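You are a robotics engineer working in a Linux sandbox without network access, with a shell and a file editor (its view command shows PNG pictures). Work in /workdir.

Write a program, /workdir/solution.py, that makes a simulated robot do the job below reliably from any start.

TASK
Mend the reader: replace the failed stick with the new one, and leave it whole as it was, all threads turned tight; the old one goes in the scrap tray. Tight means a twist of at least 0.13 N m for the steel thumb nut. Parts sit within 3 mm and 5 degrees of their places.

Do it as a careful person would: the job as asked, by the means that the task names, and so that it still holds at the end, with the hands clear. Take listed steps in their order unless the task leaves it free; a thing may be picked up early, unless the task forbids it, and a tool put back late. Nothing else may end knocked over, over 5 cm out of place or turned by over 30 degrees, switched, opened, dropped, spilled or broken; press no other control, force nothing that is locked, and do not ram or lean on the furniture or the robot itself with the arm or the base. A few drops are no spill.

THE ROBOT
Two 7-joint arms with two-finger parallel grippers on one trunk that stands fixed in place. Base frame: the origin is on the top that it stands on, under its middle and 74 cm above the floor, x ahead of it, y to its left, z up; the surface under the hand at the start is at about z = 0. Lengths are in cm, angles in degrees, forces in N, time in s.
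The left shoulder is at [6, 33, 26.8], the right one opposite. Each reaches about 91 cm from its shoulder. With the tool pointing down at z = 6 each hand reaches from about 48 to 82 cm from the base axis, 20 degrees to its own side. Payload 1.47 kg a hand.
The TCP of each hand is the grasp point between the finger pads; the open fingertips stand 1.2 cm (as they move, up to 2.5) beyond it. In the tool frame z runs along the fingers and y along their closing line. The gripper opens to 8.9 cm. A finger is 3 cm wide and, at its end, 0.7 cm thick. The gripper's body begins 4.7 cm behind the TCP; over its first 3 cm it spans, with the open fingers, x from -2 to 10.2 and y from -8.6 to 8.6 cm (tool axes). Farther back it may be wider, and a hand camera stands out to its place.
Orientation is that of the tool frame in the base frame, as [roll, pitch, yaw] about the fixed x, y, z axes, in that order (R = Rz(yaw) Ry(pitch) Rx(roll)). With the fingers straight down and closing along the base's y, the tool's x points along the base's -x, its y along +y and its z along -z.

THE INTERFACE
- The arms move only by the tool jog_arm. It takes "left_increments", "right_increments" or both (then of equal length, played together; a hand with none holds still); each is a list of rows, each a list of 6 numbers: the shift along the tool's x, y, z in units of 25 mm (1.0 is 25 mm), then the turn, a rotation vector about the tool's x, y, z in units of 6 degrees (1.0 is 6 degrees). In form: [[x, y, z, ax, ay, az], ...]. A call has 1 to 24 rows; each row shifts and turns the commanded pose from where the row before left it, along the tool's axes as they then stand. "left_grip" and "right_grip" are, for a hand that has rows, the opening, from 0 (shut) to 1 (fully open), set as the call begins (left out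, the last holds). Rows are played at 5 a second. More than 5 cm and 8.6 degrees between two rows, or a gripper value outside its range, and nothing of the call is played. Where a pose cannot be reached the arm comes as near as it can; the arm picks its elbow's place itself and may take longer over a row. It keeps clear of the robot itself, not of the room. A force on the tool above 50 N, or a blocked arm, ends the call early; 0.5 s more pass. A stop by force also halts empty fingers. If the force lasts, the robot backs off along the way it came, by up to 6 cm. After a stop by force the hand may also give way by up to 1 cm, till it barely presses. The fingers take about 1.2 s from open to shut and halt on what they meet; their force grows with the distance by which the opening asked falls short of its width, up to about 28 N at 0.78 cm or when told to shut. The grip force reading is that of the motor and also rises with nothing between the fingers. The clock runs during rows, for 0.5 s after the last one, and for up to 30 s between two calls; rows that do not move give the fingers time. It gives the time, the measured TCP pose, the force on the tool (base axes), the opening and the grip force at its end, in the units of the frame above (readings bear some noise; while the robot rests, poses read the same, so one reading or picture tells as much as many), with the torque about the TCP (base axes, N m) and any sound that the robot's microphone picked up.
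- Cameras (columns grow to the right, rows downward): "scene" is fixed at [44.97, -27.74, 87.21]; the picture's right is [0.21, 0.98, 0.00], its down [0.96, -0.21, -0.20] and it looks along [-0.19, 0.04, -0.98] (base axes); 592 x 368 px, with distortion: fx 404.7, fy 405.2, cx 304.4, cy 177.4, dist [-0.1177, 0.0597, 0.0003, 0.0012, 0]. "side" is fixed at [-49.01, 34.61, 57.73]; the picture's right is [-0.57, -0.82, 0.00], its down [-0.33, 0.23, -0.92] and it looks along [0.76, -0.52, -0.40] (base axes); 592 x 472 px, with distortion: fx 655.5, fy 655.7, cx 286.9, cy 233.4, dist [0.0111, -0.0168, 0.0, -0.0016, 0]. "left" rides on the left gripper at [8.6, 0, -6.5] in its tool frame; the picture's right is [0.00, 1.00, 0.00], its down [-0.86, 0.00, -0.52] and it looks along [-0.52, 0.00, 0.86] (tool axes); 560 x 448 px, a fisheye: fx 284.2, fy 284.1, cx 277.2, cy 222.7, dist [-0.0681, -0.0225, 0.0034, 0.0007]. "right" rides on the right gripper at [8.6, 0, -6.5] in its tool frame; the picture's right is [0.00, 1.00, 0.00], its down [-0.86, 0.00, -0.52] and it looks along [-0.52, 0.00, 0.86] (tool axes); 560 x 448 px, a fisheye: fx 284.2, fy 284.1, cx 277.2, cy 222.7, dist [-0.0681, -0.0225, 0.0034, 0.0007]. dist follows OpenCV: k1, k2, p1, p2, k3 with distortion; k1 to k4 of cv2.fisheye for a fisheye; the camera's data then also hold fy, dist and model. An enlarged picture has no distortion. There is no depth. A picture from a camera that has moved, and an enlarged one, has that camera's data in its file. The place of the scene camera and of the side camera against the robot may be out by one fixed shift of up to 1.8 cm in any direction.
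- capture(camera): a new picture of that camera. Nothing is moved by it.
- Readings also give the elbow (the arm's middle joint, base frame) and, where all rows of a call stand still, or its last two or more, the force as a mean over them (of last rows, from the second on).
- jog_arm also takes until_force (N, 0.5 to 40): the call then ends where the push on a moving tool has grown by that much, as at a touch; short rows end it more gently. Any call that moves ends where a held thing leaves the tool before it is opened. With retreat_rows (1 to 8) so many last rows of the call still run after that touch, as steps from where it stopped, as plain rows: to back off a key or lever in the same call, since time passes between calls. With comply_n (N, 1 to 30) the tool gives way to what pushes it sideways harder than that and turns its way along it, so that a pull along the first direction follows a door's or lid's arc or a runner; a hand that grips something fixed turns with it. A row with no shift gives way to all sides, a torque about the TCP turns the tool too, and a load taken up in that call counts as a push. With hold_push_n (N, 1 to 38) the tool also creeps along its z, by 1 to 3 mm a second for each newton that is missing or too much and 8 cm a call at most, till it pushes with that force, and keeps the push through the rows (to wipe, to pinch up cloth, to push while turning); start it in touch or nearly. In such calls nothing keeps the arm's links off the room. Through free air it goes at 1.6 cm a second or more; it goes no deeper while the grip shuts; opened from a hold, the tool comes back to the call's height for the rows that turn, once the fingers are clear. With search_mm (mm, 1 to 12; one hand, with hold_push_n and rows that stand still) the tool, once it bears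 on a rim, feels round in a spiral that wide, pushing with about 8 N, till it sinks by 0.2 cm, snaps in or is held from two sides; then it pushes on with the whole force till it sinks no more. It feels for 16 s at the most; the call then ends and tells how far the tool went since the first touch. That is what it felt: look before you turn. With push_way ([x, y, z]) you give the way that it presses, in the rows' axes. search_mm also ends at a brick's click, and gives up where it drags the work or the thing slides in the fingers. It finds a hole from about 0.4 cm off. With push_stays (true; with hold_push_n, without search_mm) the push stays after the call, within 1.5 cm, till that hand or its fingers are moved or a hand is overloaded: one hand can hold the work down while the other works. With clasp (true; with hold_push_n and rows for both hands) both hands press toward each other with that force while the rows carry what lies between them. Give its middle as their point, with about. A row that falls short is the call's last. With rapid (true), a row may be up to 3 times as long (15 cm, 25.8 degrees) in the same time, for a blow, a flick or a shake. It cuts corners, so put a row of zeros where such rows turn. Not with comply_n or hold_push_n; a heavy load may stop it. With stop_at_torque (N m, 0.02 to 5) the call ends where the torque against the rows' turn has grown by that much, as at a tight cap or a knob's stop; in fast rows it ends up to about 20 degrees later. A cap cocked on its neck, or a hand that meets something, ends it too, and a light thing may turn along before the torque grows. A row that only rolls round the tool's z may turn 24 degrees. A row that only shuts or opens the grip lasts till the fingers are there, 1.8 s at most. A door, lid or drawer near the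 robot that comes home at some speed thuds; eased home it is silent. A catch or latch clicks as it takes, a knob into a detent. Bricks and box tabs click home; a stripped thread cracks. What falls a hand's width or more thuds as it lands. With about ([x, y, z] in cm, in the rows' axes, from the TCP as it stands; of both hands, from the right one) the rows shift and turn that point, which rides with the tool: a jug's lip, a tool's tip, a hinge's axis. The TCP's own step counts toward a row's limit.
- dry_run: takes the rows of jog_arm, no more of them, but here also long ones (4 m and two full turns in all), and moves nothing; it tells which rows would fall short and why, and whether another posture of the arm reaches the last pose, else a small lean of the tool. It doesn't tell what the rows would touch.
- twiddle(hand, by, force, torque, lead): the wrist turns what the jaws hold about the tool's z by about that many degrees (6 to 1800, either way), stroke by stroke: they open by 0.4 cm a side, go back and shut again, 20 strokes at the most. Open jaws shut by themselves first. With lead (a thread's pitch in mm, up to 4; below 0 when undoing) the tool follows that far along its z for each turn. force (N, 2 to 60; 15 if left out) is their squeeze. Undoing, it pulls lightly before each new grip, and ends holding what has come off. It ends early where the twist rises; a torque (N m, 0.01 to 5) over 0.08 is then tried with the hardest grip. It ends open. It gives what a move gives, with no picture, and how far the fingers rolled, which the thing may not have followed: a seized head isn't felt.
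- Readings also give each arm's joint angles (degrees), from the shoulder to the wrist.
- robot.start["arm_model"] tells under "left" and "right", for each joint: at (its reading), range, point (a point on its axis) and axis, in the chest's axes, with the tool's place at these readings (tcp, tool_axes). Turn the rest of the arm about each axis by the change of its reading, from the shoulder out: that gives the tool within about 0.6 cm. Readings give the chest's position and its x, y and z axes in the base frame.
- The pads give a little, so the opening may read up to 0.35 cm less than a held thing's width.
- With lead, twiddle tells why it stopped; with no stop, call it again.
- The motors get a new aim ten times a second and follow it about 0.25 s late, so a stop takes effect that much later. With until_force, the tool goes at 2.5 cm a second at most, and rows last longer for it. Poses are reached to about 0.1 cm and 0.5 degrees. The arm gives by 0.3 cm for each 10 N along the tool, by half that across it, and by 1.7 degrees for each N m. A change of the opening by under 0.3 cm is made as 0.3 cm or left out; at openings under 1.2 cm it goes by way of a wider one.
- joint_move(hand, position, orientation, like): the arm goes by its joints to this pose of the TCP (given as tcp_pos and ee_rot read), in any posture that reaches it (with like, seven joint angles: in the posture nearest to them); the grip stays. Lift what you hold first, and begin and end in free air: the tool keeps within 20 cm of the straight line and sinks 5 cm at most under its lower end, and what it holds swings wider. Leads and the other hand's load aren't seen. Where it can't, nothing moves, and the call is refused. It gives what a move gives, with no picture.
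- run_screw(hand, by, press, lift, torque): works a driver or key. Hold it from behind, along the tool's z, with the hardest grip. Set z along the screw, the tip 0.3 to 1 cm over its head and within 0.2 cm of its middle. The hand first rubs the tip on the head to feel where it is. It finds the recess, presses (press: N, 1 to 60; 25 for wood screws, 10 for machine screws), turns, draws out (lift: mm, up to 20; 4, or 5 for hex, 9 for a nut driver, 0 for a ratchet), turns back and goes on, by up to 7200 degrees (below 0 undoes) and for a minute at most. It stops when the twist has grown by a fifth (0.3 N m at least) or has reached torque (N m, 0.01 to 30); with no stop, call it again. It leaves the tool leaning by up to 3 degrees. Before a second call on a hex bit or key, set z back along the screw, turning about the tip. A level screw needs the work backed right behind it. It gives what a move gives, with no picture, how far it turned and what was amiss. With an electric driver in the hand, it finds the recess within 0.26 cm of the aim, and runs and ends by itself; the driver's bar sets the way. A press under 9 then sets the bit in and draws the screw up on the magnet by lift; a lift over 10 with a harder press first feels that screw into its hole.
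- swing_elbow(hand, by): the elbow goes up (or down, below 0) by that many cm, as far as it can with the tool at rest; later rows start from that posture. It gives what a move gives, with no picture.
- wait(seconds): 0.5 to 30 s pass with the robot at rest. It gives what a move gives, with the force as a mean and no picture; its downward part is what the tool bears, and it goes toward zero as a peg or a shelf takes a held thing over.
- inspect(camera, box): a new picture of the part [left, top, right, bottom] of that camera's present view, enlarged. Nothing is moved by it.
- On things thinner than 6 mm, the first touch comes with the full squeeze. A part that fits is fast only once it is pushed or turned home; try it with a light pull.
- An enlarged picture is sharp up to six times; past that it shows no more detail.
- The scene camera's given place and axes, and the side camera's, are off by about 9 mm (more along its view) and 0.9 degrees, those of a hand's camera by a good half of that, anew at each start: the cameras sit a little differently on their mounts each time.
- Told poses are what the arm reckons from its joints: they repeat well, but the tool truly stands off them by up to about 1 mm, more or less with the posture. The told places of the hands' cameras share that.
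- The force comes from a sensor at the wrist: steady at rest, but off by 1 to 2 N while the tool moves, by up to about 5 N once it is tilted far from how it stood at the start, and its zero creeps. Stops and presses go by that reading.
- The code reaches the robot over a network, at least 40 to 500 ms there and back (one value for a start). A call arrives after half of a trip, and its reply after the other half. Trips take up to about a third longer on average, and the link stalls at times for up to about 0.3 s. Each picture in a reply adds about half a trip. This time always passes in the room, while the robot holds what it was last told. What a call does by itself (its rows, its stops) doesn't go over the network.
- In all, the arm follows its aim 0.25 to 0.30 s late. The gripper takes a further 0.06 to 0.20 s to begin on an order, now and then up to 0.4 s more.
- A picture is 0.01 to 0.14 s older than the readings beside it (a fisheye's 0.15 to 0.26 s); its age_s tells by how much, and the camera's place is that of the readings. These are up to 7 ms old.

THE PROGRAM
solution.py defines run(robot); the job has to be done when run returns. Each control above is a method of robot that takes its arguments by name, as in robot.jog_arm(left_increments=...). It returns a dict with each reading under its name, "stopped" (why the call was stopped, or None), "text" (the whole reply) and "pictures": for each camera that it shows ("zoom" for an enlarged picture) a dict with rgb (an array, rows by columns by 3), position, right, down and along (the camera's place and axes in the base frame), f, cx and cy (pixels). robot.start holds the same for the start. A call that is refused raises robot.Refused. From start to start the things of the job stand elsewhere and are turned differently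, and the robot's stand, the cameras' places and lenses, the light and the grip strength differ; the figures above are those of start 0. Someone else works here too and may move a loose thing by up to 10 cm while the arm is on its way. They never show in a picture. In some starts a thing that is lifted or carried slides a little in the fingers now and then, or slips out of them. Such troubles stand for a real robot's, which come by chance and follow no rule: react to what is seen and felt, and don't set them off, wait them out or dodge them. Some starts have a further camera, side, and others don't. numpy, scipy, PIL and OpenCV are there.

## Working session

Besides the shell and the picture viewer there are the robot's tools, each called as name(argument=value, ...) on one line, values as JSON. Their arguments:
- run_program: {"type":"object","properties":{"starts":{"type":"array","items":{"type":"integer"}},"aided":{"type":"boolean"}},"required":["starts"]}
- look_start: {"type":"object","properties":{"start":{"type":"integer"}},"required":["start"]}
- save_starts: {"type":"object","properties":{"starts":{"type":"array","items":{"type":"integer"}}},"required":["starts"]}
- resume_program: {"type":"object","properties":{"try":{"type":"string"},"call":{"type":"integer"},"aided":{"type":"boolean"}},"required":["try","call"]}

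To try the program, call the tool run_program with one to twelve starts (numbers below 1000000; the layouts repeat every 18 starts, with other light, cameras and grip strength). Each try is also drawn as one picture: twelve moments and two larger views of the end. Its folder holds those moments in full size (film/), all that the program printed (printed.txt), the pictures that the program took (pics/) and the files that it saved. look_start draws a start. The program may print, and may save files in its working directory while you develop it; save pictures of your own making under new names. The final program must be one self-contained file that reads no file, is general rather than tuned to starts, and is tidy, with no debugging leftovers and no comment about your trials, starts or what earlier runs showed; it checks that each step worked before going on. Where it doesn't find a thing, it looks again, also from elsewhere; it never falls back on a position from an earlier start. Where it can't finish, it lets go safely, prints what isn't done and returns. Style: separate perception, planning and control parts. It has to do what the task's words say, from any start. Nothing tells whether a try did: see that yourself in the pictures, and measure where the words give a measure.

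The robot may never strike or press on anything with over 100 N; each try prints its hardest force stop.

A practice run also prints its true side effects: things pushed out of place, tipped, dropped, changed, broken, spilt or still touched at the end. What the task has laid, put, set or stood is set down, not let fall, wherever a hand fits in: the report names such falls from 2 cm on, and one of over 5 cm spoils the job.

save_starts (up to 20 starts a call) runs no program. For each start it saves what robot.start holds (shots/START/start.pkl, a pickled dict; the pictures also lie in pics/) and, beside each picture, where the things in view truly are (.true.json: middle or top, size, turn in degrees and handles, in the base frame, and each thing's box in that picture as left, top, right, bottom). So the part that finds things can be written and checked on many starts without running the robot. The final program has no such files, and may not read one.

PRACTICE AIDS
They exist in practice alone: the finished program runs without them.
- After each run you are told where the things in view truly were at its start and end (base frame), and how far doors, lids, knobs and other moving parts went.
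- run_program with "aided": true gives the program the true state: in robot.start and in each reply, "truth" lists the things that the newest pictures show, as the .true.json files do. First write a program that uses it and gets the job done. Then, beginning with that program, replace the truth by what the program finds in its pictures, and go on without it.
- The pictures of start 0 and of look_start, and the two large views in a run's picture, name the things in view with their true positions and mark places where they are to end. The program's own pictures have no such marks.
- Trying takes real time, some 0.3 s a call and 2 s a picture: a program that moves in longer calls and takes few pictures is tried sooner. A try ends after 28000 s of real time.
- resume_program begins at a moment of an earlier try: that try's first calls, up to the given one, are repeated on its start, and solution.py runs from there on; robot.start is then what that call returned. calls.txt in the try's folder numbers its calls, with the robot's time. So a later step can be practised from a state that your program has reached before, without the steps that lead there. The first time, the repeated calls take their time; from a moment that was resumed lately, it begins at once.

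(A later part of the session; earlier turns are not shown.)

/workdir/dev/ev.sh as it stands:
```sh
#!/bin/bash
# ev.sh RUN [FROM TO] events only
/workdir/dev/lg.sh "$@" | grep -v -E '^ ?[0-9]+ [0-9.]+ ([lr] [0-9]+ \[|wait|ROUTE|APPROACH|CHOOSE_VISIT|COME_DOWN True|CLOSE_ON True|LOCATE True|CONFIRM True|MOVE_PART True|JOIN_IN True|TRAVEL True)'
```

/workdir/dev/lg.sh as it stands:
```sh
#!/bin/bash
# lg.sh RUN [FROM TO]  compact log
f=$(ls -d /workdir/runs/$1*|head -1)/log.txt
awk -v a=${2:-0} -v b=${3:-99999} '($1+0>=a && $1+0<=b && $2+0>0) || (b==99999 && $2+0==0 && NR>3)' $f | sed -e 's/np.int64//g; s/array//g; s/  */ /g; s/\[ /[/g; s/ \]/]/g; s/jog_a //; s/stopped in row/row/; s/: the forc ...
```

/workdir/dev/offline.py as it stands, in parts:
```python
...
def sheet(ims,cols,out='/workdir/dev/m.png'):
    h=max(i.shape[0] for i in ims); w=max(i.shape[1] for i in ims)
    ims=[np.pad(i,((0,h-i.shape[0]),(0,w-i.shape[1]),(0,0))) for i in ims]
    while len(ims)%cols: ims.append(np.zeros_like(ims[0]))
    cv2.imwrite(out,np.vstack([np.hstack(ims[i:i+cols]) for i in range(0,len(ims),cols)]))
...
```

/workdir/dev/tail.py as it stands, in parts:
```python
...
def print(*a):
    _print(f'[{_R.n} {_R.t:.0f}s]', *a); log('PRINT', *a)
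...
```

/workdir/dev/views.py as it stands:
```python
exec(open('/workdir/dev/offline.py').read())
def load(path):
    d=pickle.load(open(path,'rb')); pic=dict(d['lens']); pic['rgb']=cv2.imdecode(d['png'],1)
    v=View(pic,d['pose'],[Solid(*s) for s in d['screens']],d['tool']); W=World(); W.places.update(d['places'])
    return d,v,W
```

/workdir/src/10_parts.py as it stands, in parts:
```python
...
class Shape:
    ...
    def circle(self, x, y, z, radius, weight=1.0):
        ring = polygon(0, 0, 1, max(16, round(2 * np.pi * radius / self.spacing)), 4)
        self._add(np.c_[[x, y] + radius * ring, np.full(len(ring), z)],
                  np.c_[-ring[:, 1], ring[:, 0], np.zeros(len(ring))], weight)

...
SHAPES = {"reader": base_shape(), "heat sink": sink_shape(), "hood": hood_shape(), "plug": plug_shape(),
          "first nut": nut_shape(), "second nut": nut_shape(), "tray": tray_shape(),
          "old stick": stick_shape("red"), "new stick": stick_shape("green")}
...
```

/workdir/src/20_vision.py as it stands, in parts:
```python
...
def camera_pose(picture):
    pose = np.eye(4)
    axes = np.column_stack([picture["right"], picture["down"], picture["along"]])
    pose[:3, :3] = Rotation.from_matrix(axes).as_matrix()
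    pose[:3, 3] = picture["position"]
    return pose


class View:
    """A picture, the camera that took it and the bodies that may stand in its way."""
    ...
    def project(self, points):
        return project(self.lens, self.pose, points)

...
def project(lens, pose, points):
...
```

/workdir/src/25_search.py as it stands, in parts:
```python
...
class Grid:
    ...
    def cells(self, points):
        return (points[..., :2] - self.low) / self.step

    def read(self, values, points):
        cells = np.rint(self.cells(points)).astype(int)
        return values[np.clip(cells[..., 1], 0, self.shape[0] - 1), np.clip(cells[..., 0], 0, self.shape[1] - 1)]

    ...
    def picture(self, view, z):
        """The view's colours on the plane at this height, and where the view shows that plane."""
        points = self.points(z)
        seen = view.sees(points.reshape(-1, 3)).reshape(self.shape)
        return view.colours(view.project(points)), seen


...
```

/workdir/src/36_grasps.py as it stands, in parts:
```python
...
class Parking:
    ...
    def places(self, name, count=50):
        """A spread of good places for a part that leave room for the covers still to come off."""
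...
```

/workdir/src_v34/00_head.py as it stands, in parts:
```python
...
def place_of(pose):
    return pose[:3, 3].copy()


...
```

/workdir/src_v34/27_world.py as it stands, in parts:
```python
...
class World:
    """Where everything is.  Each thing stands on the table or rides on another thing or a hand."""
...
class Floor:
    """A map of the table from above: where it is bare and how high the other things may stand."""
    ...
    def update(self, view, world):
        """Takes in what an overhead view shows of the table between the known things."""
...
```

```bash
cd /workdir; cat > dev/t_floor.py <<'E'
exec(open('/workdir/dev/views.py').read())
import json, os
# usage: t_floor.py RUN...  -> picture of floor map beside the rectified scene
def last_map_view(run):
    st=pickle.load(open(f'/workdir/runs/{run}/state_01.pkl','rb'))
    fs=sorted(glob.glob(f'/workdir/runs/{run}/pics/*_scene.png'))
    calls=[l for l in open(f'/workdir/runs/{run}/calls.txt') if 'capture' in l and int(l.split()[0])<=st['n']]
    # the last scene capture of the survey
    order=[f for f in sorted(glob.glob(f'/workdir/runs/{run}/pics/*.png')) if not f.endswith('zoom.png') and not os.path.basename(f).startswith('000')]
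    f=order[len(calls)-1]; pic=json.load(open(f[:-4]+'.json')); pic['rgb']=cv2.imread(f)[:,:,::-1]
    start=pickle.load(open(f'/workdir/runs/{run}/start.pkl','rb'))['pictures']['scene']
    lens=dict(start); lens['rgb']=pic['rgb']
    W=World(); W.places.update(st['places'])
    return View(lens,st['extra']['overhead_pose']),W,st
def floor_pic(v,F,k=3):
    col,shown=F.grid.picture(v,0.); im=(col*shown[...,None]).astype(np.uint8)[:,:,::-1].copy()
    im=cv2.resize(im,None,fx=k,fy=k,interpolation=cv2.INTER_CUBIC)
    m=cv2.resize(F.clutter.astype(np.uint8),None,fx=k,fy=k,interpolation=cv2.INTER_NEAREST)
    cv2.drawContours(im,cv2.findContours(m,cv2.RETR_LIST,cv2.CHAIN_APPROX_NONE)[0],-1,(0,0,255),1)
    for h,c in ((5.6,(0,255,255)),(11.6,(0,255,0)),(20,(255,0,0))):
        m=cv2.resize((F.heights>h).astype(np.uint8),None,fx=k,fy=k,interpolation=cv2.INTER_NEAREST)
        cv2.drawContours(im,cv2.findContours(m,cv2.RETR_LIST,cv2.CHAIN_APPROX_NONE)[0],-1,c,1)
    return im
def mark(im,F,p,c=(255,0,255),k=3): cv2.circle(im,tuple(int(x) for x in (F.grid.cells(np.array(p,float))+.5)*k),4,c,-1)
if __name__=='__main__':
  ims=[]
  for run in sys.argv[1:]:
    v,W,st=last_map_view(run); F=Floor(); F.__dict__.update(st['floor']); im=floor_pic(v,F)
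    for k in (2,3,5,6,7):
        try: s=pickle.load(open(f'/workdir/runs/{run}/state_{k:02d}.pkl','rb'))
        except: continue
        for n,(p,o) in s['places'].items():
            if p is None and n in SHAPES: mark(im,F,place_of(o))
    ims.append(im.transpose(1,0,2)[:, 200:].copy())
  sheet(ims,1)
E
python3 dev/t_floor.py 037_start67 037_start69
```

```text
(no output)
```

View /workdir/dev/m.png

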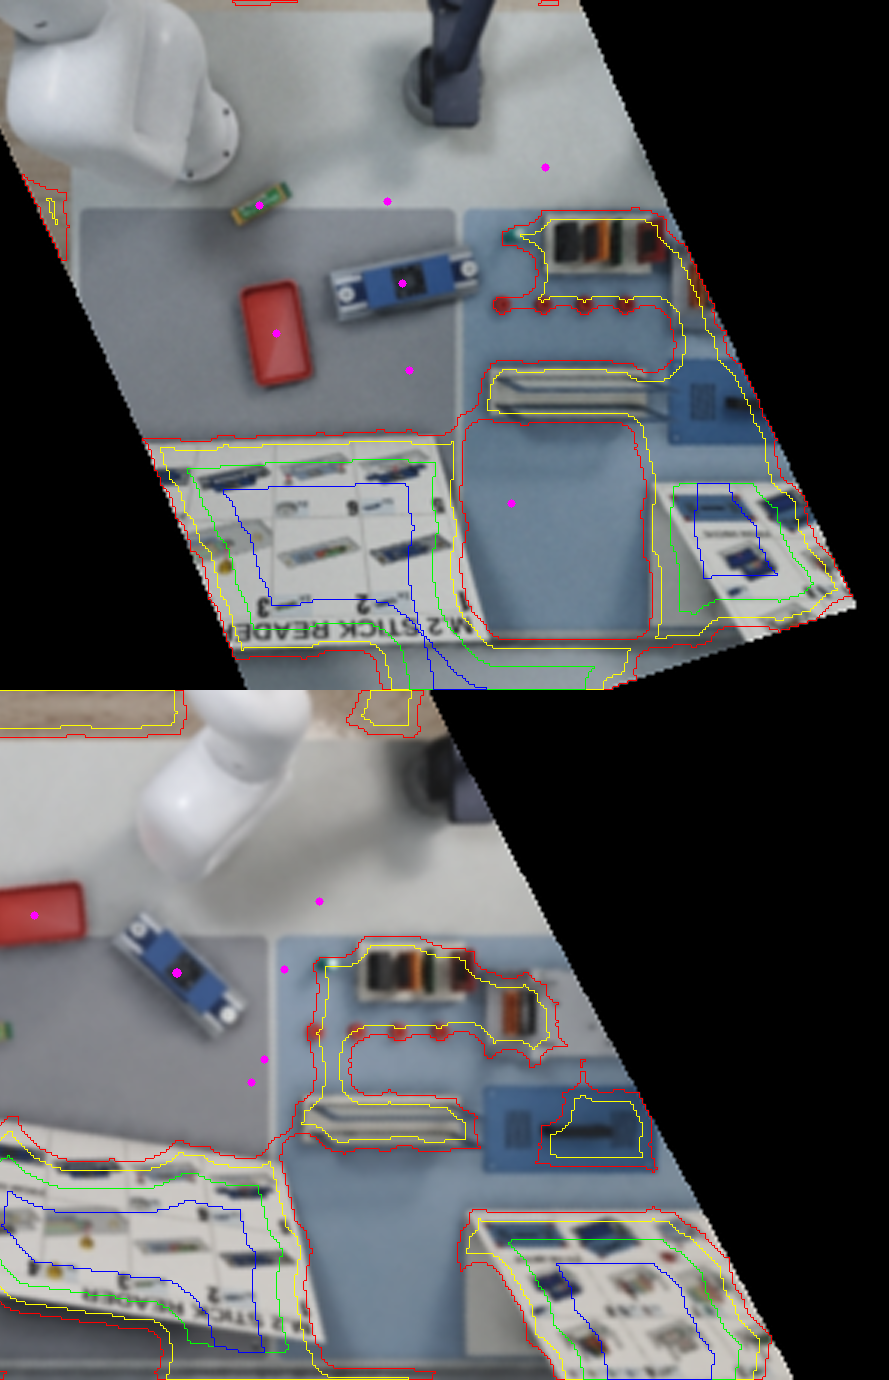

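```bash
cd /workdir; cat dev/truth.py; python3 - <<'E'
import json,glob,collections
names=collections.defaultdict(list)
for f in glob.glob('/workdir/shots/*/**/*.true.json',recursive=True):
    d=json.load(open(f))
    d=d if isinstance(d,list) else d.get('things',d)
    for t in d: names[t['name']].append(t)
for n,l in names.items(): print(n,len(l),{k:v for k,v in l[0].items() if k not in('name','box')})
E
```

```text
import json,glob,sys
import numpy as np
def things(i):
    out={}
    for f in sorted(glob.glob(f'/workdir/shots/{i}/pics/*.true.json')):
        for t in json.load(open(f))['things']:
            key=(t['name'],tuple(t.get('centre',t.get('top'))))
            out[key]=t
    return list(out.values())
reader base 72 {'centre': [25.8, 5.0, 2.0], 'size': [18.8, 6.6, 3.9], 'yaw': -93.0, 'tilt': 0, 'foot_top_z': [0.0, 3.9]}
heat sink 72 {'centre': [25.8, 5.0, 3.1], 'size': [18.0, 4.4, 1.7], 'yaw': -93.0, 'tilt': 0, 'foot_top_z': [2.2, 3.9]}
fan hood 72 {'centre': [25.8, 5.0, 3.8], 'size': [18.0, 4.8, 2.4], 'yaw': -93.0, 'tilt': 0, 'foot_top_z': [2.6, 5.0]}
new stick 72 {'centre': [22.4, -21.6, 0.4], 'size': [2.2, 0.8, 8.2], 'yaw': 33.0, 'tilt': 90, 'foot_top_z': [0.0, 0.8]}
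steel thumb nut 144 {'centre': [26.2, 13.0, 3.5], 'size': [2.2, 2.2, 1.1], 'yaw': -93.0, 'tilt': 0, 'foot_top_z': [2.9, 4.0]}
scrap tray 116 {'top': [10.8, -18.5, 0.4], 'size': [12.2, 6.7], 'yaw': -55.0}
side panel 144 {'centre': [38.5, 26.7, 5.8], 'size': [19.1, 0.3, 10.9], 'yaw': -90.0, 'tilt': 3, 'foot_top_z': [0.4, 11.3]}
red thumb nut 192 {'centre': [28.5, 18.2, 0.6], 'size': [2.2, 2.2, 1.1], 'yaw': -90.0, 'tilt': 0, 'foot_top_z': [0.0, 1.1]}
side panel holder 68 {'centre': [40.0, 26.7, 0.8], 'size': [20.6, 6.2, 1.6], 'yaw': -90.0, 'tilt': 0, 'foot_top_z': [0.0, 1.6]}
backup cell 60 {'centre': [19.5, 19.2, 2.5], 'size': [1.8, 1.8, 5.0], 'yaw': -90.0, 'tilt': 0, 'foot_top_z': [0.0, 5.0]}
dust filter 20 {'centre': [20.5, 29.1, 4.0], 'size': [0.5, 5.0, 7.2], 'yaw': -90.0, 'tilt': 0, 'foot_top_z': [0.4, 7.6]}
case fan 52 {'centre': [20.5, 25.7, 2.9], 'size': [1.5, 5.0, 5.0], 'yaw': -90.0, 'tilt': 0, 'foot_top_z': [0.4, 5.4]}
reader leaflet 44 {'centre': [61.9, -15.9, 13.3], 'size': [42.0, 19.3, 26.5], 'yaw': -85.0, 'tilt': 0, 'foot_top_z': [0.0, 26.5]}
retaining plug 4 {'centre': [15.7, 9.2, 1.8], 'size': [1.5, 1.5, 2.1], 'yaw': -55.0, 'tilt': 0, 'foot_top_z': [0.8, 2.9]}
failed stick 16 {'centre': [18.3, 5.5, 1.8], 'size': [2.2, 0.8, 8.2], 'yaw': 35.0, 'tilt': 90, 'foot_top_z': [1.4, 2.2]}
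controller card 4 {'centre': [25.5, 0.9, 4.3], 'size': [0.9, 5.4, 7.8], 'yaw': -90.0, 'tilt': 0, 'foot_top_z': [0.4, 8.2]}
```

```bash
cd /workdir; dev/ev.sh 037_start69 380 900 | grep -v -E 'RATE reader|BEAR|URGE' | cut -c1-170 | head -90
```

```text
 384 731.1 joint l 1 [0 0 0 0 0 0] -> [22.17, -12.15, 33.93] [-179.7, -0.2, 46.7] F [0.5, 0.0, -0.4] T [-0.01, 0.08, 0.01] w 2.64 q [69 0 2 98 0 82 117] 
 414 782.7 joint r 1 [0 0 0 0 0 0] -> [-35.57, -57.01, 34.03] [-179.9, 0.0, -149.8] F [-0.2, 0.2, 0.0] T [-0.03, -0.02, 0.0] w 0.0 q [-140 0 -11 98 0 82 0] 
 415 784.8 ===== 9 put the plug aside
 417 790.4 RATE second nut left 0.98 [25.04 -20.53 0] yaw 106.8 moved [0.04 0 0 0 0 0] ERR [0.04 0.07 -0.05] yaw 87.8 tilt 0
 418 790.4 REFIT plug on left True rating 0.72 moved [-0.13 0 0 0 3.71 0] ERR [-0.04 -0.04 0.16] yaw -0.4 tilt 4
 424 802.6 THREAD_ON True
 425 804.2 SLIDE_ON True
 428 807.1 RATE second nut left 0.87 [25.11 -20.55 0] yaw 106.8 moved [-0.04 -0.06 0 0 0 0] ERR [-0.09 0.05 -0.05] yaw 89.8 tilt 0
 429 807.1 REFIT plug on second nut True rating 0.96 moved [0 0.01 0 0 -0.01 0] ERR [0 0.04 0.02] yaw -0.2 tilt 0
 429 807.1 ===== 10 draw the old stick from its socket
 431 811.5 REFUSED joint_move it found no way there; nothing moved
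 432 812.9 joint l 1 [0 0 0 0 0 0] -> [22.03, -12.25, 33.99] [-179.9, 0.0, -73.5] F [0.3, -0.1, -0.1] T [0.02, 0.06, 0.0] w 2.57 q [49 0 22 98 0 82 -3] 
 433 819.4 joint l 1 [0 0 0 0 0 0] -> [-35.54, 56.99, 34.0] [-180.0, 0.0, 149.8] F [0.7, -0.3, -0.1] T [0.04, 0.1, 0.0] w 2.57 q [-142 0 -8 98 0 82 0] 
 436 829.0 joint r 1 [0 0 0 0 0 0] -> [35.89, -36.04, 34.01] [-179.9, 0.0, 91.8] F [-0.4, -0.3, -0.2] T [0.04, -0.07, 0.0] w 0.0 q [78 -65 -42 125 -40 108 -50] 
 440 832.5 REFIT old stick on reader True rating 0.96 moved [0.31 0.04 -0.01 -0.03 0.01 0.03] ERR [0 -0.01 0.02] yaw -0.3 tilt 90
 441 832.5 CHOOSE_PAIR ('right', 45, 5)
 448 848.8 REFUSED joint_move it found no way there; nothing moved
 449 849.8 joint l 1 [0 0 0 0 0 0] -> [-35.55, 57.06, 34.09] [-180.0, 0.0, 149.8] F [0.3, -0.1, 0.0] T [0.01, 0.05, 0.0] w 3.17 q [-141 0 -9 98 0 82 0] 
 450 849.8 REFUSED joint_move it found no way there; nothing moved
 455 871.6 joint l 1 [0 0 0 0 0 0] -> [19.32, -13.07, 34.02] [-180.0, 0.0, 46.9] F [0.4, -0.1, 0.0] T [0.03, 0.08, 0.0] w 3.17 q [8 0 66 98 0 82 121] 
 480 915.1 joint r 1 [0 0 0 0 0 0] -> [-35.58, -56.93, 33.94] [179.8, 0.0, -149.8] F [-0.3, -0.5, -0.3] T [0.08, -0.03, 0.01] w 0.0 q [-135 0 -15 98 0 81 0] 
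 483 917.2 REFIT old stick on reader True rating 0.97 moved [-0.27 0.04 0 0 0.1 -0.1] ERR [-0.02 0.01 0.01] yaw 0.4 tilt 90
 484 917.2 ===== 11 put the old stick in the tray
 486 932.6 joint l 1 [0 0 0 0 0 0] -> [-35.54, 57.02, 34.03] [180.0, 0.0, 150.1] F [0.6, 0.1, 0.0] T [0.0, 0.09, 0.01] w 3.2 q [-136 0 -14 98 0 82 0] 
 490 942.9 joint r 1 [0 0 0 0 0 0] -> [35.98, -35.28, 33.98] [179.9, 0.0, 46.5] F [-0.6, -0.1, -0.1] T [0.01, -0.08, 0.0] w 3.2 q [58 -50 -38 128 -28 95 -18] 
 499 964.6 RATE tray right 0.59 [18.03 -54.47 0] yaw 95.5 moved [-0.53 -0.1 0 0 0 -0.32] ERR [0.13 -0.57 0] yaw -0.5 tilt 0
 501 964.6 RATE tray right 0.59 [18.02 -54.47 0] yaw 95.5 moved [0.06 -0.15 0 0 0 -0.53] ERR [0.12 -0.57 0] yaw -0.5 tilt 0
 502 964.6 RATE tray right 0.25 [18.27 -57.78 0] yaw 94.0 moved [-0.53 -0.08 0 0 0 2.02] ERR [0.37 -3.88 0] yaw -2.0 tilt 0
 503 964.6 RATE tray right 0.38 [17.78 -51.93 0] yaw 95.5 moved [0.77 -0.34 0 0 0 -4.52] ERR [-0.12 1.97 0] yaw -0.5 tilt 0
 504 964.6 REFIT old stick on right True rating 0.94 moved [0 0.02 -0.01 -0.01 0.39 0.06] ERR [0.03 0.07 -0.02] yaw 0.0 tilt 90
 508 972.7 SET_DOWN True
 511 975.5 RATE tray right 0.68 [18.05 -54.5 0] yaw 95.6 moved [-0.03 -0.02 0 0 0 0.09] ERR [0.15 -0.6 0] yaw -0.4 tilt 0
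 512 975.5 REFIT old stick on tray True rating 0.99 moved [0 0 0.01 -0.01 0.59 -0.04] ERR [-0.05 0.01 0.01] yaw -0.4 tilt 90
 512 975.5 ===== 12 lay the new stick in
 516 987.2 RATE new stick right 1.00 [33.89 -61.43 0] yaw -81.7 moved [0.06 -0.02 0 0 0 0.03] ERR [0.05 -0.05 0] yaw 0.3 tilt 90
 523 1001.3 REFIT new stick on right True rating 0.99 moved [0.01 0.02 0.03 -0.06 0.09 0.08] ERR [-0.02 -0.06 -0.01] yaw -0.4 tilt 90
 529 1013.7 THREAD_ON True
 530 1014.7 SLIDE_ON True
 534 1018.0 REFIT new stick on reader True rating 1.00 moved [0.09 0.02 -0.01 0.03 0.01 0] ERR [-0.01 -0.04 0] yaw -0.4 tilt 90
 534 1018.0 ===== 13 push the new stick home
 534 1018.0 CHOOSE_PAIR ('right', 43, 5)
 541 1040.2 joint l 1 [0 0 0 0 0 0] -> [19.65, -13.06, 34.03] [-179.8, 0.1, 46.6] F [0.3, 0.0, -0.3] T [0.01, 0.06, 0.0] w 3.2 q [63 0 10 98 0 82 120] 
 573 1093.7 joint r 1 [0 0 0 0 0 0] -> [-35.55, -56.96, 33.97] [-179.9, 0.2, -149.8] F [-0.4, -0.3, -0.2] T [0.05, -0.07, 0.01] w 0.0 q [-134 0 -16 98 0 82 0] 
 576 1095.8 REFIT new stick on reader True rating 0.98 moved [0.35 0.02 -0.01 -0.01 0.13 0] ERR [0 -0.04 -0.05] yaw -0.6 tilt 90
 577 1095.8 ===== 14 push the plug in
 580 1104.3 RATE second nut left 0.87 [25.1 -20.57 0] yaw 106.8 moved [-0.01 0.01 0 0 0 0] ERR [-0.1 0.03 -0.05] yaw 89.8 tilt 0
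 588 1118.2 REFIT plug on left True rating 0.91 moved [0 -0.01 0 0.03 -0.6 0] ERR [0.03 0.04 0.1] yaw 0.7 tilt 0
 590 1123.2 THREAD_ON True
 591 1124.4 SLIDE_ON True
 595 1127.3 REFIT plug on reader True rating 0.92 moved [0 0.04 0 0.02 -0.02 0] ERR [0.02 0.05 0.11] yaw 0.5 tilt 0
 611 1152.0 PRESS_PLUG True
 611 1152.0 ===== 15 put the heat sink on
 614 1157.8 RATE heat sink left 0.94 [16.04 -15.88 0] yaw -73.4 moved [-0.01 0 0 0 0 -0.02] ERR [0.04 0.02 -0.05] yaw -0.4 tilt 0
 621 1171.6 REFIT heat sink on left False rating 0.38 moved [0.17 0 -0.33 0 4.6 0.02] ERR [0.94 0.57 1.23] yaw 8.3 tilt 32
 622 1171.6 REFIT heat sink on left False rating 0.36 moved [0.16 0.01 -0.5 0 3.01 0.06] ERR [0.91 0.54 1.06] yaw 8.4 tilt 32
 629 1193.3 FAIL in move_part the heat sink slid in the fingers
 629 1193.3 PRINT Trouble: the heat sink slid in the fingers; looking for it.
 632 1198.0 SEARCH_FALLEN heat sink [16.05 -15.88] 4 [([15.5, -14.4, 0.9], 0)]
 633 1198.0 FALLEN heat sink 1 0.90 [15.59 -14.4 -0.01] yaw 106.8 lean 2.5 ERR [0.06 -0.01 -0.06] yaw -0.2 tilt 0
 633 1198.0 FALLEN heat sink 1 0.90 [15.59 -14.4 -0.01] yaw 106.8 lean 2.4 ERR [0.06 -0.01 -0.06] yaw -0.2 tilt 0
 634 1198.0 FALLEN heat sink 1 0.87 [15.6 -14.4 0] yaw 106.8 lean 2.3 ERR [0.06 -0.01 -0.05] yaw -0.2 tilt 0
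 635 1198.0 FALLEN heat sink 1 0.97 [15.6 -14.4 -0.02] yaw 106.8 lean 3.2 ERR [0.05 -0.01 -0.07] yaw -0.2 tilt 0
 635 1198.0 FALLEN heat sink 1 0.97 [15.59 -14.4 -0.03] yaw 106.8 lean 3.1 ERR [0.05 -0.01 -0.08] yaw -0.2 tilt 0
 636 1198.0 FALLEN heat sink 1 0.99 [15.61 -14.4 -0.03] yaw 106.8 lean 4.2 ERR [0.05 -0.01 -0.08] yaw -0.2 tilt 0
 636 1198.0 FALLEN heat sink 1 0.99 [15.61 -14.39 -0.01] yaw 106.8 lean 4.4 ERR [0.05 -0.01 -0.06] yaw -0.2 tilt 0
 638 1209.5 FALLEN heat sink 2 0.90 [15.53 -14.39 -0.01] yaw 106.8 lean 0.4 ERR [0.02 0.01 -0.06] yaw -0.2 tilt 0
 638 1209.5 FALLEN heat sink 2 0.90 [15.53 -14.39 -0.01] yaw 106.8 lean 0.4 ERR [0.02 0.01 -0.06] yaw -0.2 tilt 0
 638 1209.5 FIND_FALLEN heat sink cpu 9.0
 641 1220.1 FALLEN heat sink 3 0.90 [15.53 -14.4 0] yaw 106.9 lean 0.4 ERR [0.03 0 -0.05] yaw -0.1 tilt 0
 647 1232.8 REFIT heat sink on left True rating 0.92 moved [-0.02 0 -0.05 0.01 0.42 0.03] ERR [0.03 0.05 -0.01] yaw 0.4 tilt 0
 651 1240.3 SET_DOWN True
 654 1243.1 REFIT heat sink on None True rating 1.00 moved [-0.06 0.07 -0.01 0.01 0.05 -0.06] ERR [0.02 0.03 -0.06] yaw -0.6 tilt 0
 656 1254.9 joint l 1 [0 0 0 0 0 0] -> [-35.56, 56.95, 33.96] [-180.0, -0.2, 150.0] F [0.1, -0.2, 0.0] T [0.04, 0.02, -0.01] w 6.01 q [-135 0 -15 99 0 81 0] 
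 660 1265.0 joint r 1 [0 0 0 0 0 0] -> [7.18, -3.06, 34.02] [179.6, 0.1, -58.7] F [-0.3, -0.5, 0.1] T [0.08, -0.06, 0.0] w 5.97 q [-164 56 -139 127 34 100 107] 
 662 1268.5 RATE heat sink right 0.99 [7.01 -14.48 0] yaw 121.5 moved [0 0.02 0 0 0 0.1] ERR [0.01 0.02 -0.05] yaw -0.5 tilt 0
 669 1283.3 REFUSED joint_move it found no way there; nothing moved
 670 1283.3 REFUSED joint_move it found no way there; nothing moved
 671 1283.3 REFUSED joint_move it found no way there; nothing moved
 674 1291.6 REFUSED joint_move it found no way there; nothing moved
 677 1295.3 REFUSED joint_move it found no way there; nothing moved
 678 1295.3 REFUSED joint_move it found no way there; nothing moved
 679 1295.3 REFUSED joint_move it found no way there; nothing moved
 681 1297.0 REFUSED joint_move it found no way there; nothing moved
 684 1300.0 REFUSED joint_move it found no way there; nothing moved
 685 1300.0 REFUSED joint_move it found no way there; nothing moved
 686 1300.0 REFUSED joint_move it found no way there; nothing moved
 688 1301.7 REFUSED joint_move it found no way there; nothing moved
 689 1303.2 TRAVEL BLOCKED cpu 1.5
 691 1304.8 REFUSED joint_move it found no way there; nothing moved
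 692 1304.8 REFUSED joint_move it found no way there; nothing moved
```

View /workdir/runs/037_start69/film.png

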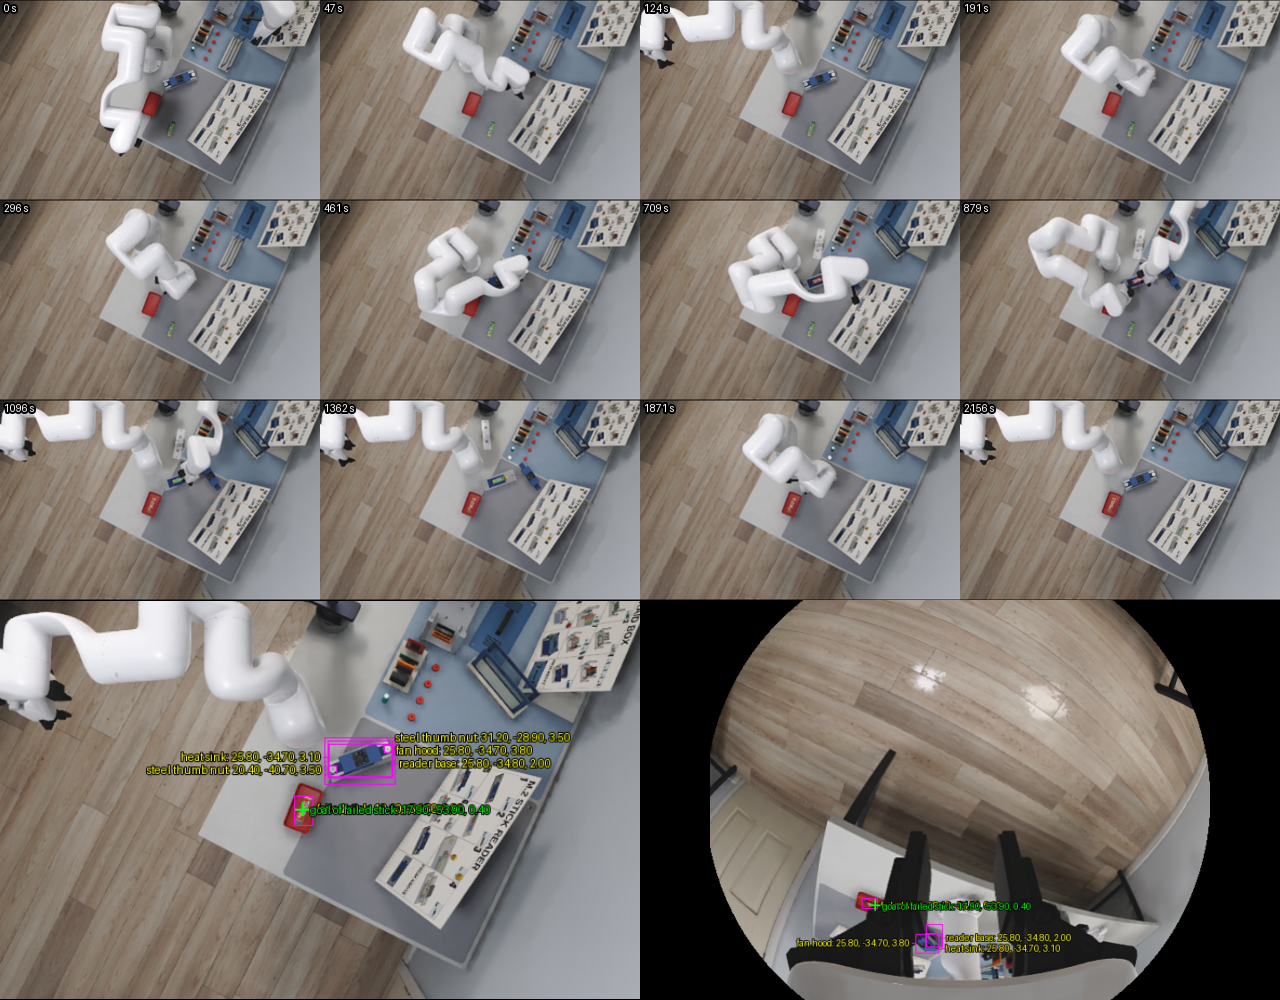

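```bash
cd /workdir; dev/lg.sh 037_start69 654 900 | grep -v -E 'REFUSED|APPROACH|^ ?[0-9]+ [0-9.]+ [lr] [123] ' | cut -c1-190 | awk 'NR<=34 || /PRINT|STOP|FAIL|SET_DOWN|CHOOSE/' | head -80
```

```text
 654 1243.1 REFIT heat sink on None True rating 1.00 moved [-0.06 0.07 -0.01 0.01 0.05 -0.06] ERR [0.02 0.03 -0.06] yaw -0.6 tilt 0
 654 1243.1 CONFIRM True
 654 1243.1 MOVE_PART True cpu 4.0
 654 1243.1 CHOOSE_VISIT ('right', (4))
 654 1243.1 ROUTE ('left', ([-39.01, 59.01, 34.]), 'top 34.0 cost 8.3')
 654 1243.1 ROUTE ('left', ([7.01, -14.43, 34.]), 'top 34.0 cost 0.3')
 655 1247.4 l 14 [-0.12 -0.04 -26.58 -0.17 0.27 0.07] -> [7.09, -14.39, 33.99] [179.9, 0.0, -58.5] F [0.2, -0.2, -0.4] T [0.03, 0.04, 0.0] w 6.01 q [55 -1 33 100 1 81 30] 
 656 1254.9 joint l 1 [0 0 0 0 0 0] -> [-35.56, 56.95, 33.96] [-180.0, -0.2, 150.0] F [0.1, -0.2, 0.0] T [0.04, 0.02, -0.01] w 6.01 q [-135 0 -15 99 0 81 0] 
 656 1254.9 ROUTE ('left', ([-39.01, 59.01, 34.]), 'top 34.0 cost 0.0')
 657 1257.0 l 7 [4.01 0.02 0 0 -0.06 0] -> [-38.99, 59.05, 33.97] [-180.0, 0.0, 149.9] F [0.3, -0.3, -0.3] T [0.05, 0.06, 0.0] w 6.01 
 657 1257.0 TRAVEL True
 658 1258.6 ROUTE ('right', ([6.73, -13.98, 7.38]), 'top 34.0 cost 18.0')
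 658 1258.6 ROUTE ('right', ([-35.54, -57.01, 34.]), 'top 34.0 cost 0.0')
 659 1261.0 r 7 [-4. 0.01 -0.01 0 -0.05 0.1] -> [-35.52, -57.0, 34.02] [180.0, -0.1, -150.2] F [-0.8, 0.0, 0.2] T [0.0, -0.12, 0.0] w 5.97 
 660 1265.0 joint r 1 [0 0 0 0 0 0] -> [7.18, -3.06, 34.02] [179.6, 0.1, -58.7] F [-0.3, -0.5, 0.1] T [0.08, -0.06, 0.0] w 5.97 q [-164 56 -139 127 34 100 107] 
 660 1265.0 ROUTE ('right', ([6.73, -13.98, 7.38]), 'top 34.0 cost 1.4')
 661 1268.5 r 14 [6.02 5.96 27.38 0.13 14.08 0.01] -> [6.77, -14.0, 7.39] [-179.7, -14.0, -58.8] F [-0.5, -0.1, 0.2] T [0.02, -0.07, 0.02] w 5.97 q [-142 64 -111 168 50 73 113] 
 661 1268.5 TRAVEL True
 662 1268.5 RATE heat sink right 0.99 [7.01 -14.48 0] yaw 121.5 moved [0 0.02 0 0 0 0.1] ERR [0.01 0.02 -0.05] yaw -0.5 tilt 0
 662 1268.5 LOCATE True
 663 1270.6 r 6 [-0.52 0.03 2.03 -0.04 -0.04 -0.17] force=6 -> [6.75, -13.97, 5.24] [-179.8, -14.0, -58.3] F [-0.6, -0.2, 0.2] T [0.03, -0.08, 0.02] w 5.97 
 664 1272.6 r 7 [-0.58 0.01 2.31 -0.07 0 0.04] force=5 -> [6.73, -14.0, 2.81] [-179.8, -14.0, -58.3] F [-0.7, -0.4, 0.1] T [0.06, -0.1, 0.02] w 5.97 
 664 1272.6 COME_DOWN True
 665 1274.1 CLOSE_ON True
 666 1276.7 r 10 [0.53 -0.01 -2.1 0.12 0 -0.07] force=9 -> [6.72, -14.04, 5.0] [-179.8, -14.0, -58.3] F [-0.4, -0.2, -1.3] T [0.02, -0.05, 0.02] w 4.39 
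 666 1276.7 ROUTE ('right', ([31.01, -39.31, 7.99]), 'top 15.3 cost 116.3')
 666 1276.7 ROUTE ('right', ([7.13, -3.01, 34.]), 'top 34.0 cost 1.0')
 667 1282.4 r 24 [-4.83 -6.18 -29.75 -0.2 -14. 0.02] -> [7.21, -3.02, 33.98] [179.9, 0.2, -58.5] F [-0.8, -0.5, -1.2] T [0.07, -0.12, -0.02] w 4.39 q [-158 52 -141 127 30 97 111] 
 671 1283.3 ROUTE ('right', ([35.93, -35.25, 34.]), 'top 34.0 cost 115.6')
 672 1289.2 r 24 [18.93 -22.54 -0.08 0.12 -0.03 45.91] -> [31.64, -17.33, 33.84] [179.9, 0.3, -104.0] F [-0.7, -0.2, -1.2] T [0.02, -0.11, 0.0] w 4.39 q [-172 37 -163 130 10 86 124] 
 673 1291.6 r 17 [14.03 -12.39 -0.02 0.06 0.07 29.15] -> [35.55, -27.12, 33.89] [-179.6, -0.1, -120.8] F [-0.4, -0.1, -0.9] T [0.01, -0.05, -0.01] w 4.39 q [-176 35 -174 130 3 85 129] 
 674 1291.6 ROUTE ('right', ([31.01, -39.31, 7.99]), 'top 33.9 cost 96.8')
 675 1293.1 r 23 [9.25 -3.59 27.07 -2.03 13.84 12.51] -> [35.5, -27.49, 33.11] [-179.9, -0.5, -121.3] F [-0.4, -0.5, -0.9] T [0.06, -0.07, -0.01] w 4.39 q [-176 35 -175 131 3 84 129] 
 675 1293.1 ROUTE ('right', ([31.01, -39.31, 7.99]), 'top 33.1 cost 96.0')
 710 1317.2 FAIL in move_part the right hand doesn't reach there
 710 1317.2 PRINT Trouble: the right hand doesn't reach there; trying another way.
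 718 1334.5 r 11 [-0.24 0 0.89 0.02 -0.08 0.06] force=3.5 -> [6.72, -13.86, 2.84] [-180.0, -14.4, -58.2] F [-0.5, -0.1, 0.2] T [0.03, -0.11, 0.02] w 4.39 STOP row 9 (right hand) touch
 719 1335.7 SET_DOWN True
 722 1338.6 CHOOSE_VISIT ('left', (4))
 771 1476.1 FAIL in move_part the left hand doesn't reach there
 771 1476.1 PRINT Trouble: the left hand doesn't reach there; trying another way.
 779 1497.3 l 10 [-0.21 0.01 0.86 0.1 0 -0.05] force=3.5 -> [12.56, -15.6, 2.88] [179.9, -13.8, -28.7] F [0.5, 0.6, 1.5] T [0.09, 0.02, 0.0] w 4.39 STOP row 8 (left hand) touch
 780 1498.6 SET_DOWN True
 783 1501.4 CHOOSE_VISIT ('right', (2))
 813 1571.1 CHOOSE_VISIT ('right', (2))
 830 1603.3 CHOOSE_VISIT ('right', (7))
 838 1623.5 FAIL in move_part the right hand doesn't reach there
 838 1623.5 PRINT Trouble: the right hand doesn't reach there; trying another way.
 843 1634.7 r 11 [0.01 0.01 0.91 -0.01 0.05 0.08] force=3.5 -> [37.1, -23.51, 2.83] [180.0, 1.2, -133.3] F [-0.1, -0.6, 0.1] T [0.09, -0.03, -0.01] w 2.11 STOP row 8 (right hand) touch
 844 1635.9 SET_DOWN True
 847 1638.8 CHOOSE_VISIT ('right', (1))
 865 1672.6 r 12 [0.01 0 0.94 0 0 0] force=4.5 -> [20.2, -40.69, 6.72] [179.7, 0.6, -133.7] F [-0.9, -0.7, 1.0] T [0.09, -0.02, 0.0] w 2.11 STOP row 10 (right hand) touch
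 869 1678.2 r 6 [0 0 0.37 0 0 0] force=4.5 -> [20.24, -40.67, 6.49] [179.7, 0.4, -133.7] F [-0.6, -0.9, -0.4] T [0.08, 0.0, 0.0] w 2.11 STOP row 4 (right hand) touch
 881 1693.1 CHOOSE_VISIT ('right', (1))
```

```bash
cd /workdir; python3 - <<'E'
import cv2,numpy as np,json,pickle
exec(open('/workdir/dev/views.py').read())
st=pickle.load(open('runs/037_start67/start.pkl','rb'))
ims=[]
for cam in ('side','left','scene'):
    p=st['pictures'][cam]; v=View(p,camera_pose(p)); im=p['rgb'][:,:,::-1].copy()
    for z,c in ((0,(0,0,255)),(5.5,(0,255,255))):
        px=v.project(np.array([[50,16.5,z]]))[0]; cv2.circle(im,tuple(int(a) for a in px),3,c,-1)
    ims.append(im)
im=cv2.imread('runs/037_start67/pics/011_scene.png'); ims.append(cv2.resize(im[0:200,330:592],None,fx=2.2,fy=2.2,interpolation=cv2.INTER_CUBIC))
sheet(ims,2)
print([ (t['name'],t.get('centre'),t['size']) for t in st['truth']])
E
```

```text
[('reader base', [25.6, -4.8, 2.0], [18.8, 6.6, 3.9]), ('heat sink', [25.6, -4.8, 3.1], [18.0, 4.4, 1.7]), ('fan hood', [25.6, -4.8, 3.8], [18.0, 4.8, 2.4]), ('new stick', [15.1, -23.6, 0.4], [2.2, 0.8, 8.2]), ('steel thumb nut', [24.0, 3.0, 3.5], [2.2, 2.2, 1.1]), ('steel thumb nut', [27.2, -12.6, 3.5], [2.2, 2.2, 1.1]), ('scrap tray', None, [12.2, 6.7]), ('side panel', [42.1, 16.7, 5.8], [19.1, 0.3, 10.9]), ('side panel', [38.5, 16.7, 5.8], [19.1, 0.3, 10.9]), ('side panel holder', [40.0, 16.7, 0.8], [20.6, 6.2, 1.6]), ('reader leaflet', [56.1, -21.6, 13.3], [42.0, 19.3, 26.5]), ('red thumb nut', [28.5, 8.2, 0.6], [2.2, 2.2, 1.1]), ('red thumb nut', [28.5, 13.7, 0.6], [2.2, 2.2, 1.1]), ('red thumb nut', [28.5, 19.2, 0.6], [2.2, 2.2, 1.1]), ('scrap tray', [32.2, -21.7, 1.1], [13.0, 7.5, 2.2]), ('case fan', [20.5, 15.7, 2.9], [1.5, 5.0, 5.0])]
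```

View /workdir/dev/m.png

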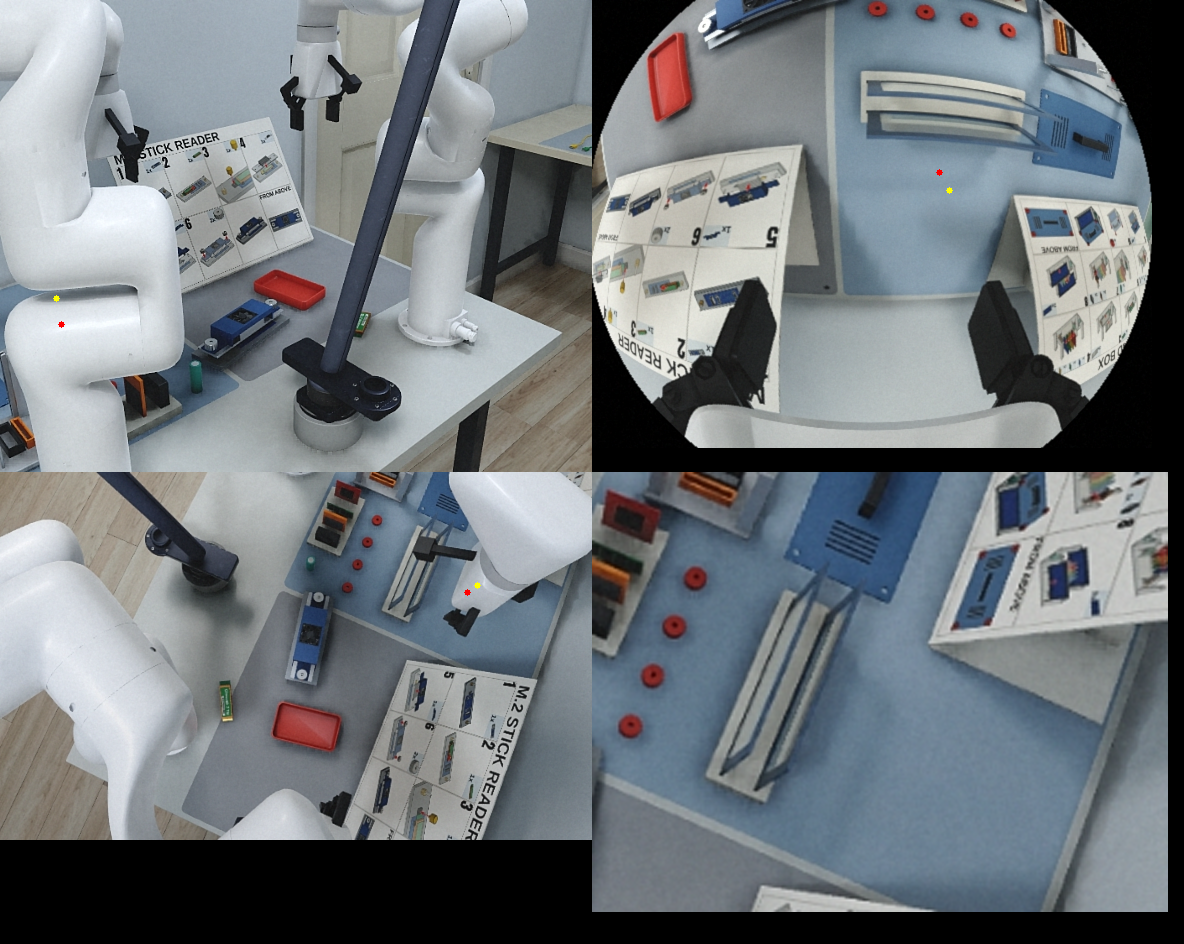

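```bash
cd /workdir; cat dev/t_reach.py; echo ----; cat dev/t_clear.py; echo ----; cat dev/ed.py; time python3 dev/t_reach.py 2>&1 | tail -20
```

```text
exec(open('/workdir/dev/views.py').read())
for f in sorted(glob.glob('/workdir/src/[45]*.py')): exec(compile(open(f).read(),f,'exec'))
for i in range(18):
    class R: start=start(i)
    job=Job(R); W=job.world; W.places.update(true_world(i).places)
    for n in list(SEATS):
        if n!='new stick': W.put(n,shift(200,0,0))
    job.floor.known[:]=True; job.floor.heights[:]=0
    name='new stick'; out=[]
    for places in ([Place("reader", SEATS["new stick"] @ shift(-STICK_TRAVEL - 0.04))], job.refuges(name)):
        options=job.ways_to_hold(name,places); tools=[W.pose(name)@s@g for s,g,_ in options]
        try:
            hand,index=job.planner.choose_visit(tools,goals=lambda k:job.goals(places,options[k][1]),extra=np.array([c for *_,c in options]))
            out.append(f'{hand} lean {180-lean_of(tools[index]):.0f} extra {options[index][2]:.1f} cost {job.planner.postures(hand,[tools[index]],job.planner.obstacles(hand))[1][0]:.1f}')
        except Unreachable: out.append('UNREACHABLE')
    print(i,place_of(W.pose(name))[:2],out)
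----
exec(open('/workdir/dev/offline.py').read())
import re
rec=pickle.load(open('runs/036_start0/dry.pkl','rb')); st=pickle.load(open('runs/036_start0/start.pkl','rb'))
ch={h:Chain(st['arm_model'][h],st['chest position']) for h in HANDS}
data=[]; why=collections.Counter()
for r in rec:
    m=re.search(r'\(row (\d+): (.*?); short by ([\d.]+) cm and ([\d.]+)',r['text'])
    if not m: why[r['text'][:30]]+=1; continue
    why[m[2],r['what'],int(m[1])==1]+=1
    k=int(m[1])-1
    if 'meet' in m[2] and k>0:
        P=r['poses'][k].copy(); way=unit(place_of(r['poses'][0])-place_of(r['poses'][1])); P[:3,3]+=way*min(float(m[3]),0.65)
        data.append((P,r['opening'],r['what'],m[2],r['joints'],r['other'],float(m[3])))
if __name__=='__main__':
    print(why)
    B=ch['right'].body(rec[0]['other']); print(B[:8])
    names=['col']*3+['up%d'%i for i in range(5)]+['fore%d'%i for i in range(8)]+['wr%d'%i for i in range(4)]+['hand%d'%i for i in range(9)]
    out=collections.defaultdict(list)
    for P,op,what,reason,q,o,short in data:
        q2,miss=ch['left'].solve(np.array([q]),P[None],20); A=ch['left'].body(q2[0]); O=B if what=='col' else MAST
        d=np.linalg.norm(A[:,None,:3]-O[None,:,:3],axis=2)-A[:,None,3]-O[None,:,3]; i,j=np.unravel_index(d.argmin(),d.shape)
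        out[what,op,names[i],j].append(round(d[i,j],1))
    for k,v in sorted(out.items()): print(k,len(v),np.percentile(v,[0,10,50,90,100]))
----
def sub(path, old, new):
    path='/workdir/src/'+path if '/' not in path else path
    t=open(path).read()
    assert t.count(old)==1, (path, t.count(old), old[:70])
    open(path,'w').write(t.replace(old,new))
def between(path, start, end, new):
    path='/workdir/src/'+path if '/' not in path else path
    t=open(path).read()
    assert t.count(start)==1, (path, t.count(start), start[:70])
    a=t.index(start); b=len(t) if end is None else t.index(end,a+1)
    open(path,'w').write(t[:a]+new+t[b:])
0 [ 17.21 -32.48] ['UNREACHABLE', 'right lean 45 extra 8.6 cost 3.6']
1 [ 20.86 -22.88] ['left lean 0 extra 0.0 cost 0.2', 'left lean 0 extra 0.0 cost 0.2']
2 [ 13.82 -14.55] ['left lean 0 extra 0.0 cost 0.0', 'left lean 0 extra 0.0 cost 0.0']
3 [ 22.55 -21.83] ['left lean 0 extra 0.0 cost 0.0', 'left lean 0 extra 0.0 cost 0.0']
4 [ 12.44 -12.17] ['left lean 0 extra 0.0 cost 0.0', 'left lean 0 extra 0.0 cost 0.0']
5 [ 21.79 -29.76] ['left lean 0 extra 0.0 cost 0.8', 'left lean 0 extra 0.0 cost 0.8']
6 [ 12.84 -19.58] ['left lean 0 extra 0.0 cost 1.7', 'left lean 14 extra 1.0 cost 0.1']
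7 [ 34.63 -24.95] ['right lean 0 extra 0.0 cost 0.1', 'right lean 0 extra 0.0 cost 0.1']
8 [ 21.97 -29.47] ['left lean 0 extra 0.0 cost 2.5', 'left lean 0 extra 0.0 cost 2.5']
9 [ 10.46 -23.18] ['left lean 14 extra 1.0 cost 4.4', 'left lean 14 extra 1.0 cost 4.4']
10 [ 27.91 -12.88] ['right lean 0 extra 0.0 cost 0.1', 'right lean 0 extra 0.0 cost 0.1']
11 [ 11.21 -13.47] ['left lean 0 extra 0.0 cost 0.0', 'left lean 0 extra 0.0 cost 0.0']
12 [ 19.02 -10.25] ['left lean 0 extra 0.0 cost 0.0', 'left lean 0 extra 0.0 cost 0.0']
13 [ 15.24 -23.84] ['left lean 14 extra 1.0 cost 12.5', 'right lean 38 extra 6.5 cost 1.6']
14 [ 20.85 -17.23] ['left lean 0 extra 0.0 cost 0.0', 'left lean 0 extra 0.0 cost 0.0']
15 [ 33.84 -61.38] ['right lean 14 extra 1.0 cost 0.5', 'right lean 0 extra 0.0 cost 0.0']
16 [ 16.57 -21.52] ['left lean 0 extra 0.0 cost 3.4', 'left lean 0 extra 0.0 cost 3.4']
17 [ 23.08 -25.62] ['left lean 0 extra 0.0 cost 0.1', 'left lean 0 extra 0.0 cost 0.1']
real	0m50.575s
user	0m49.963s
sys	0m0.296s
```

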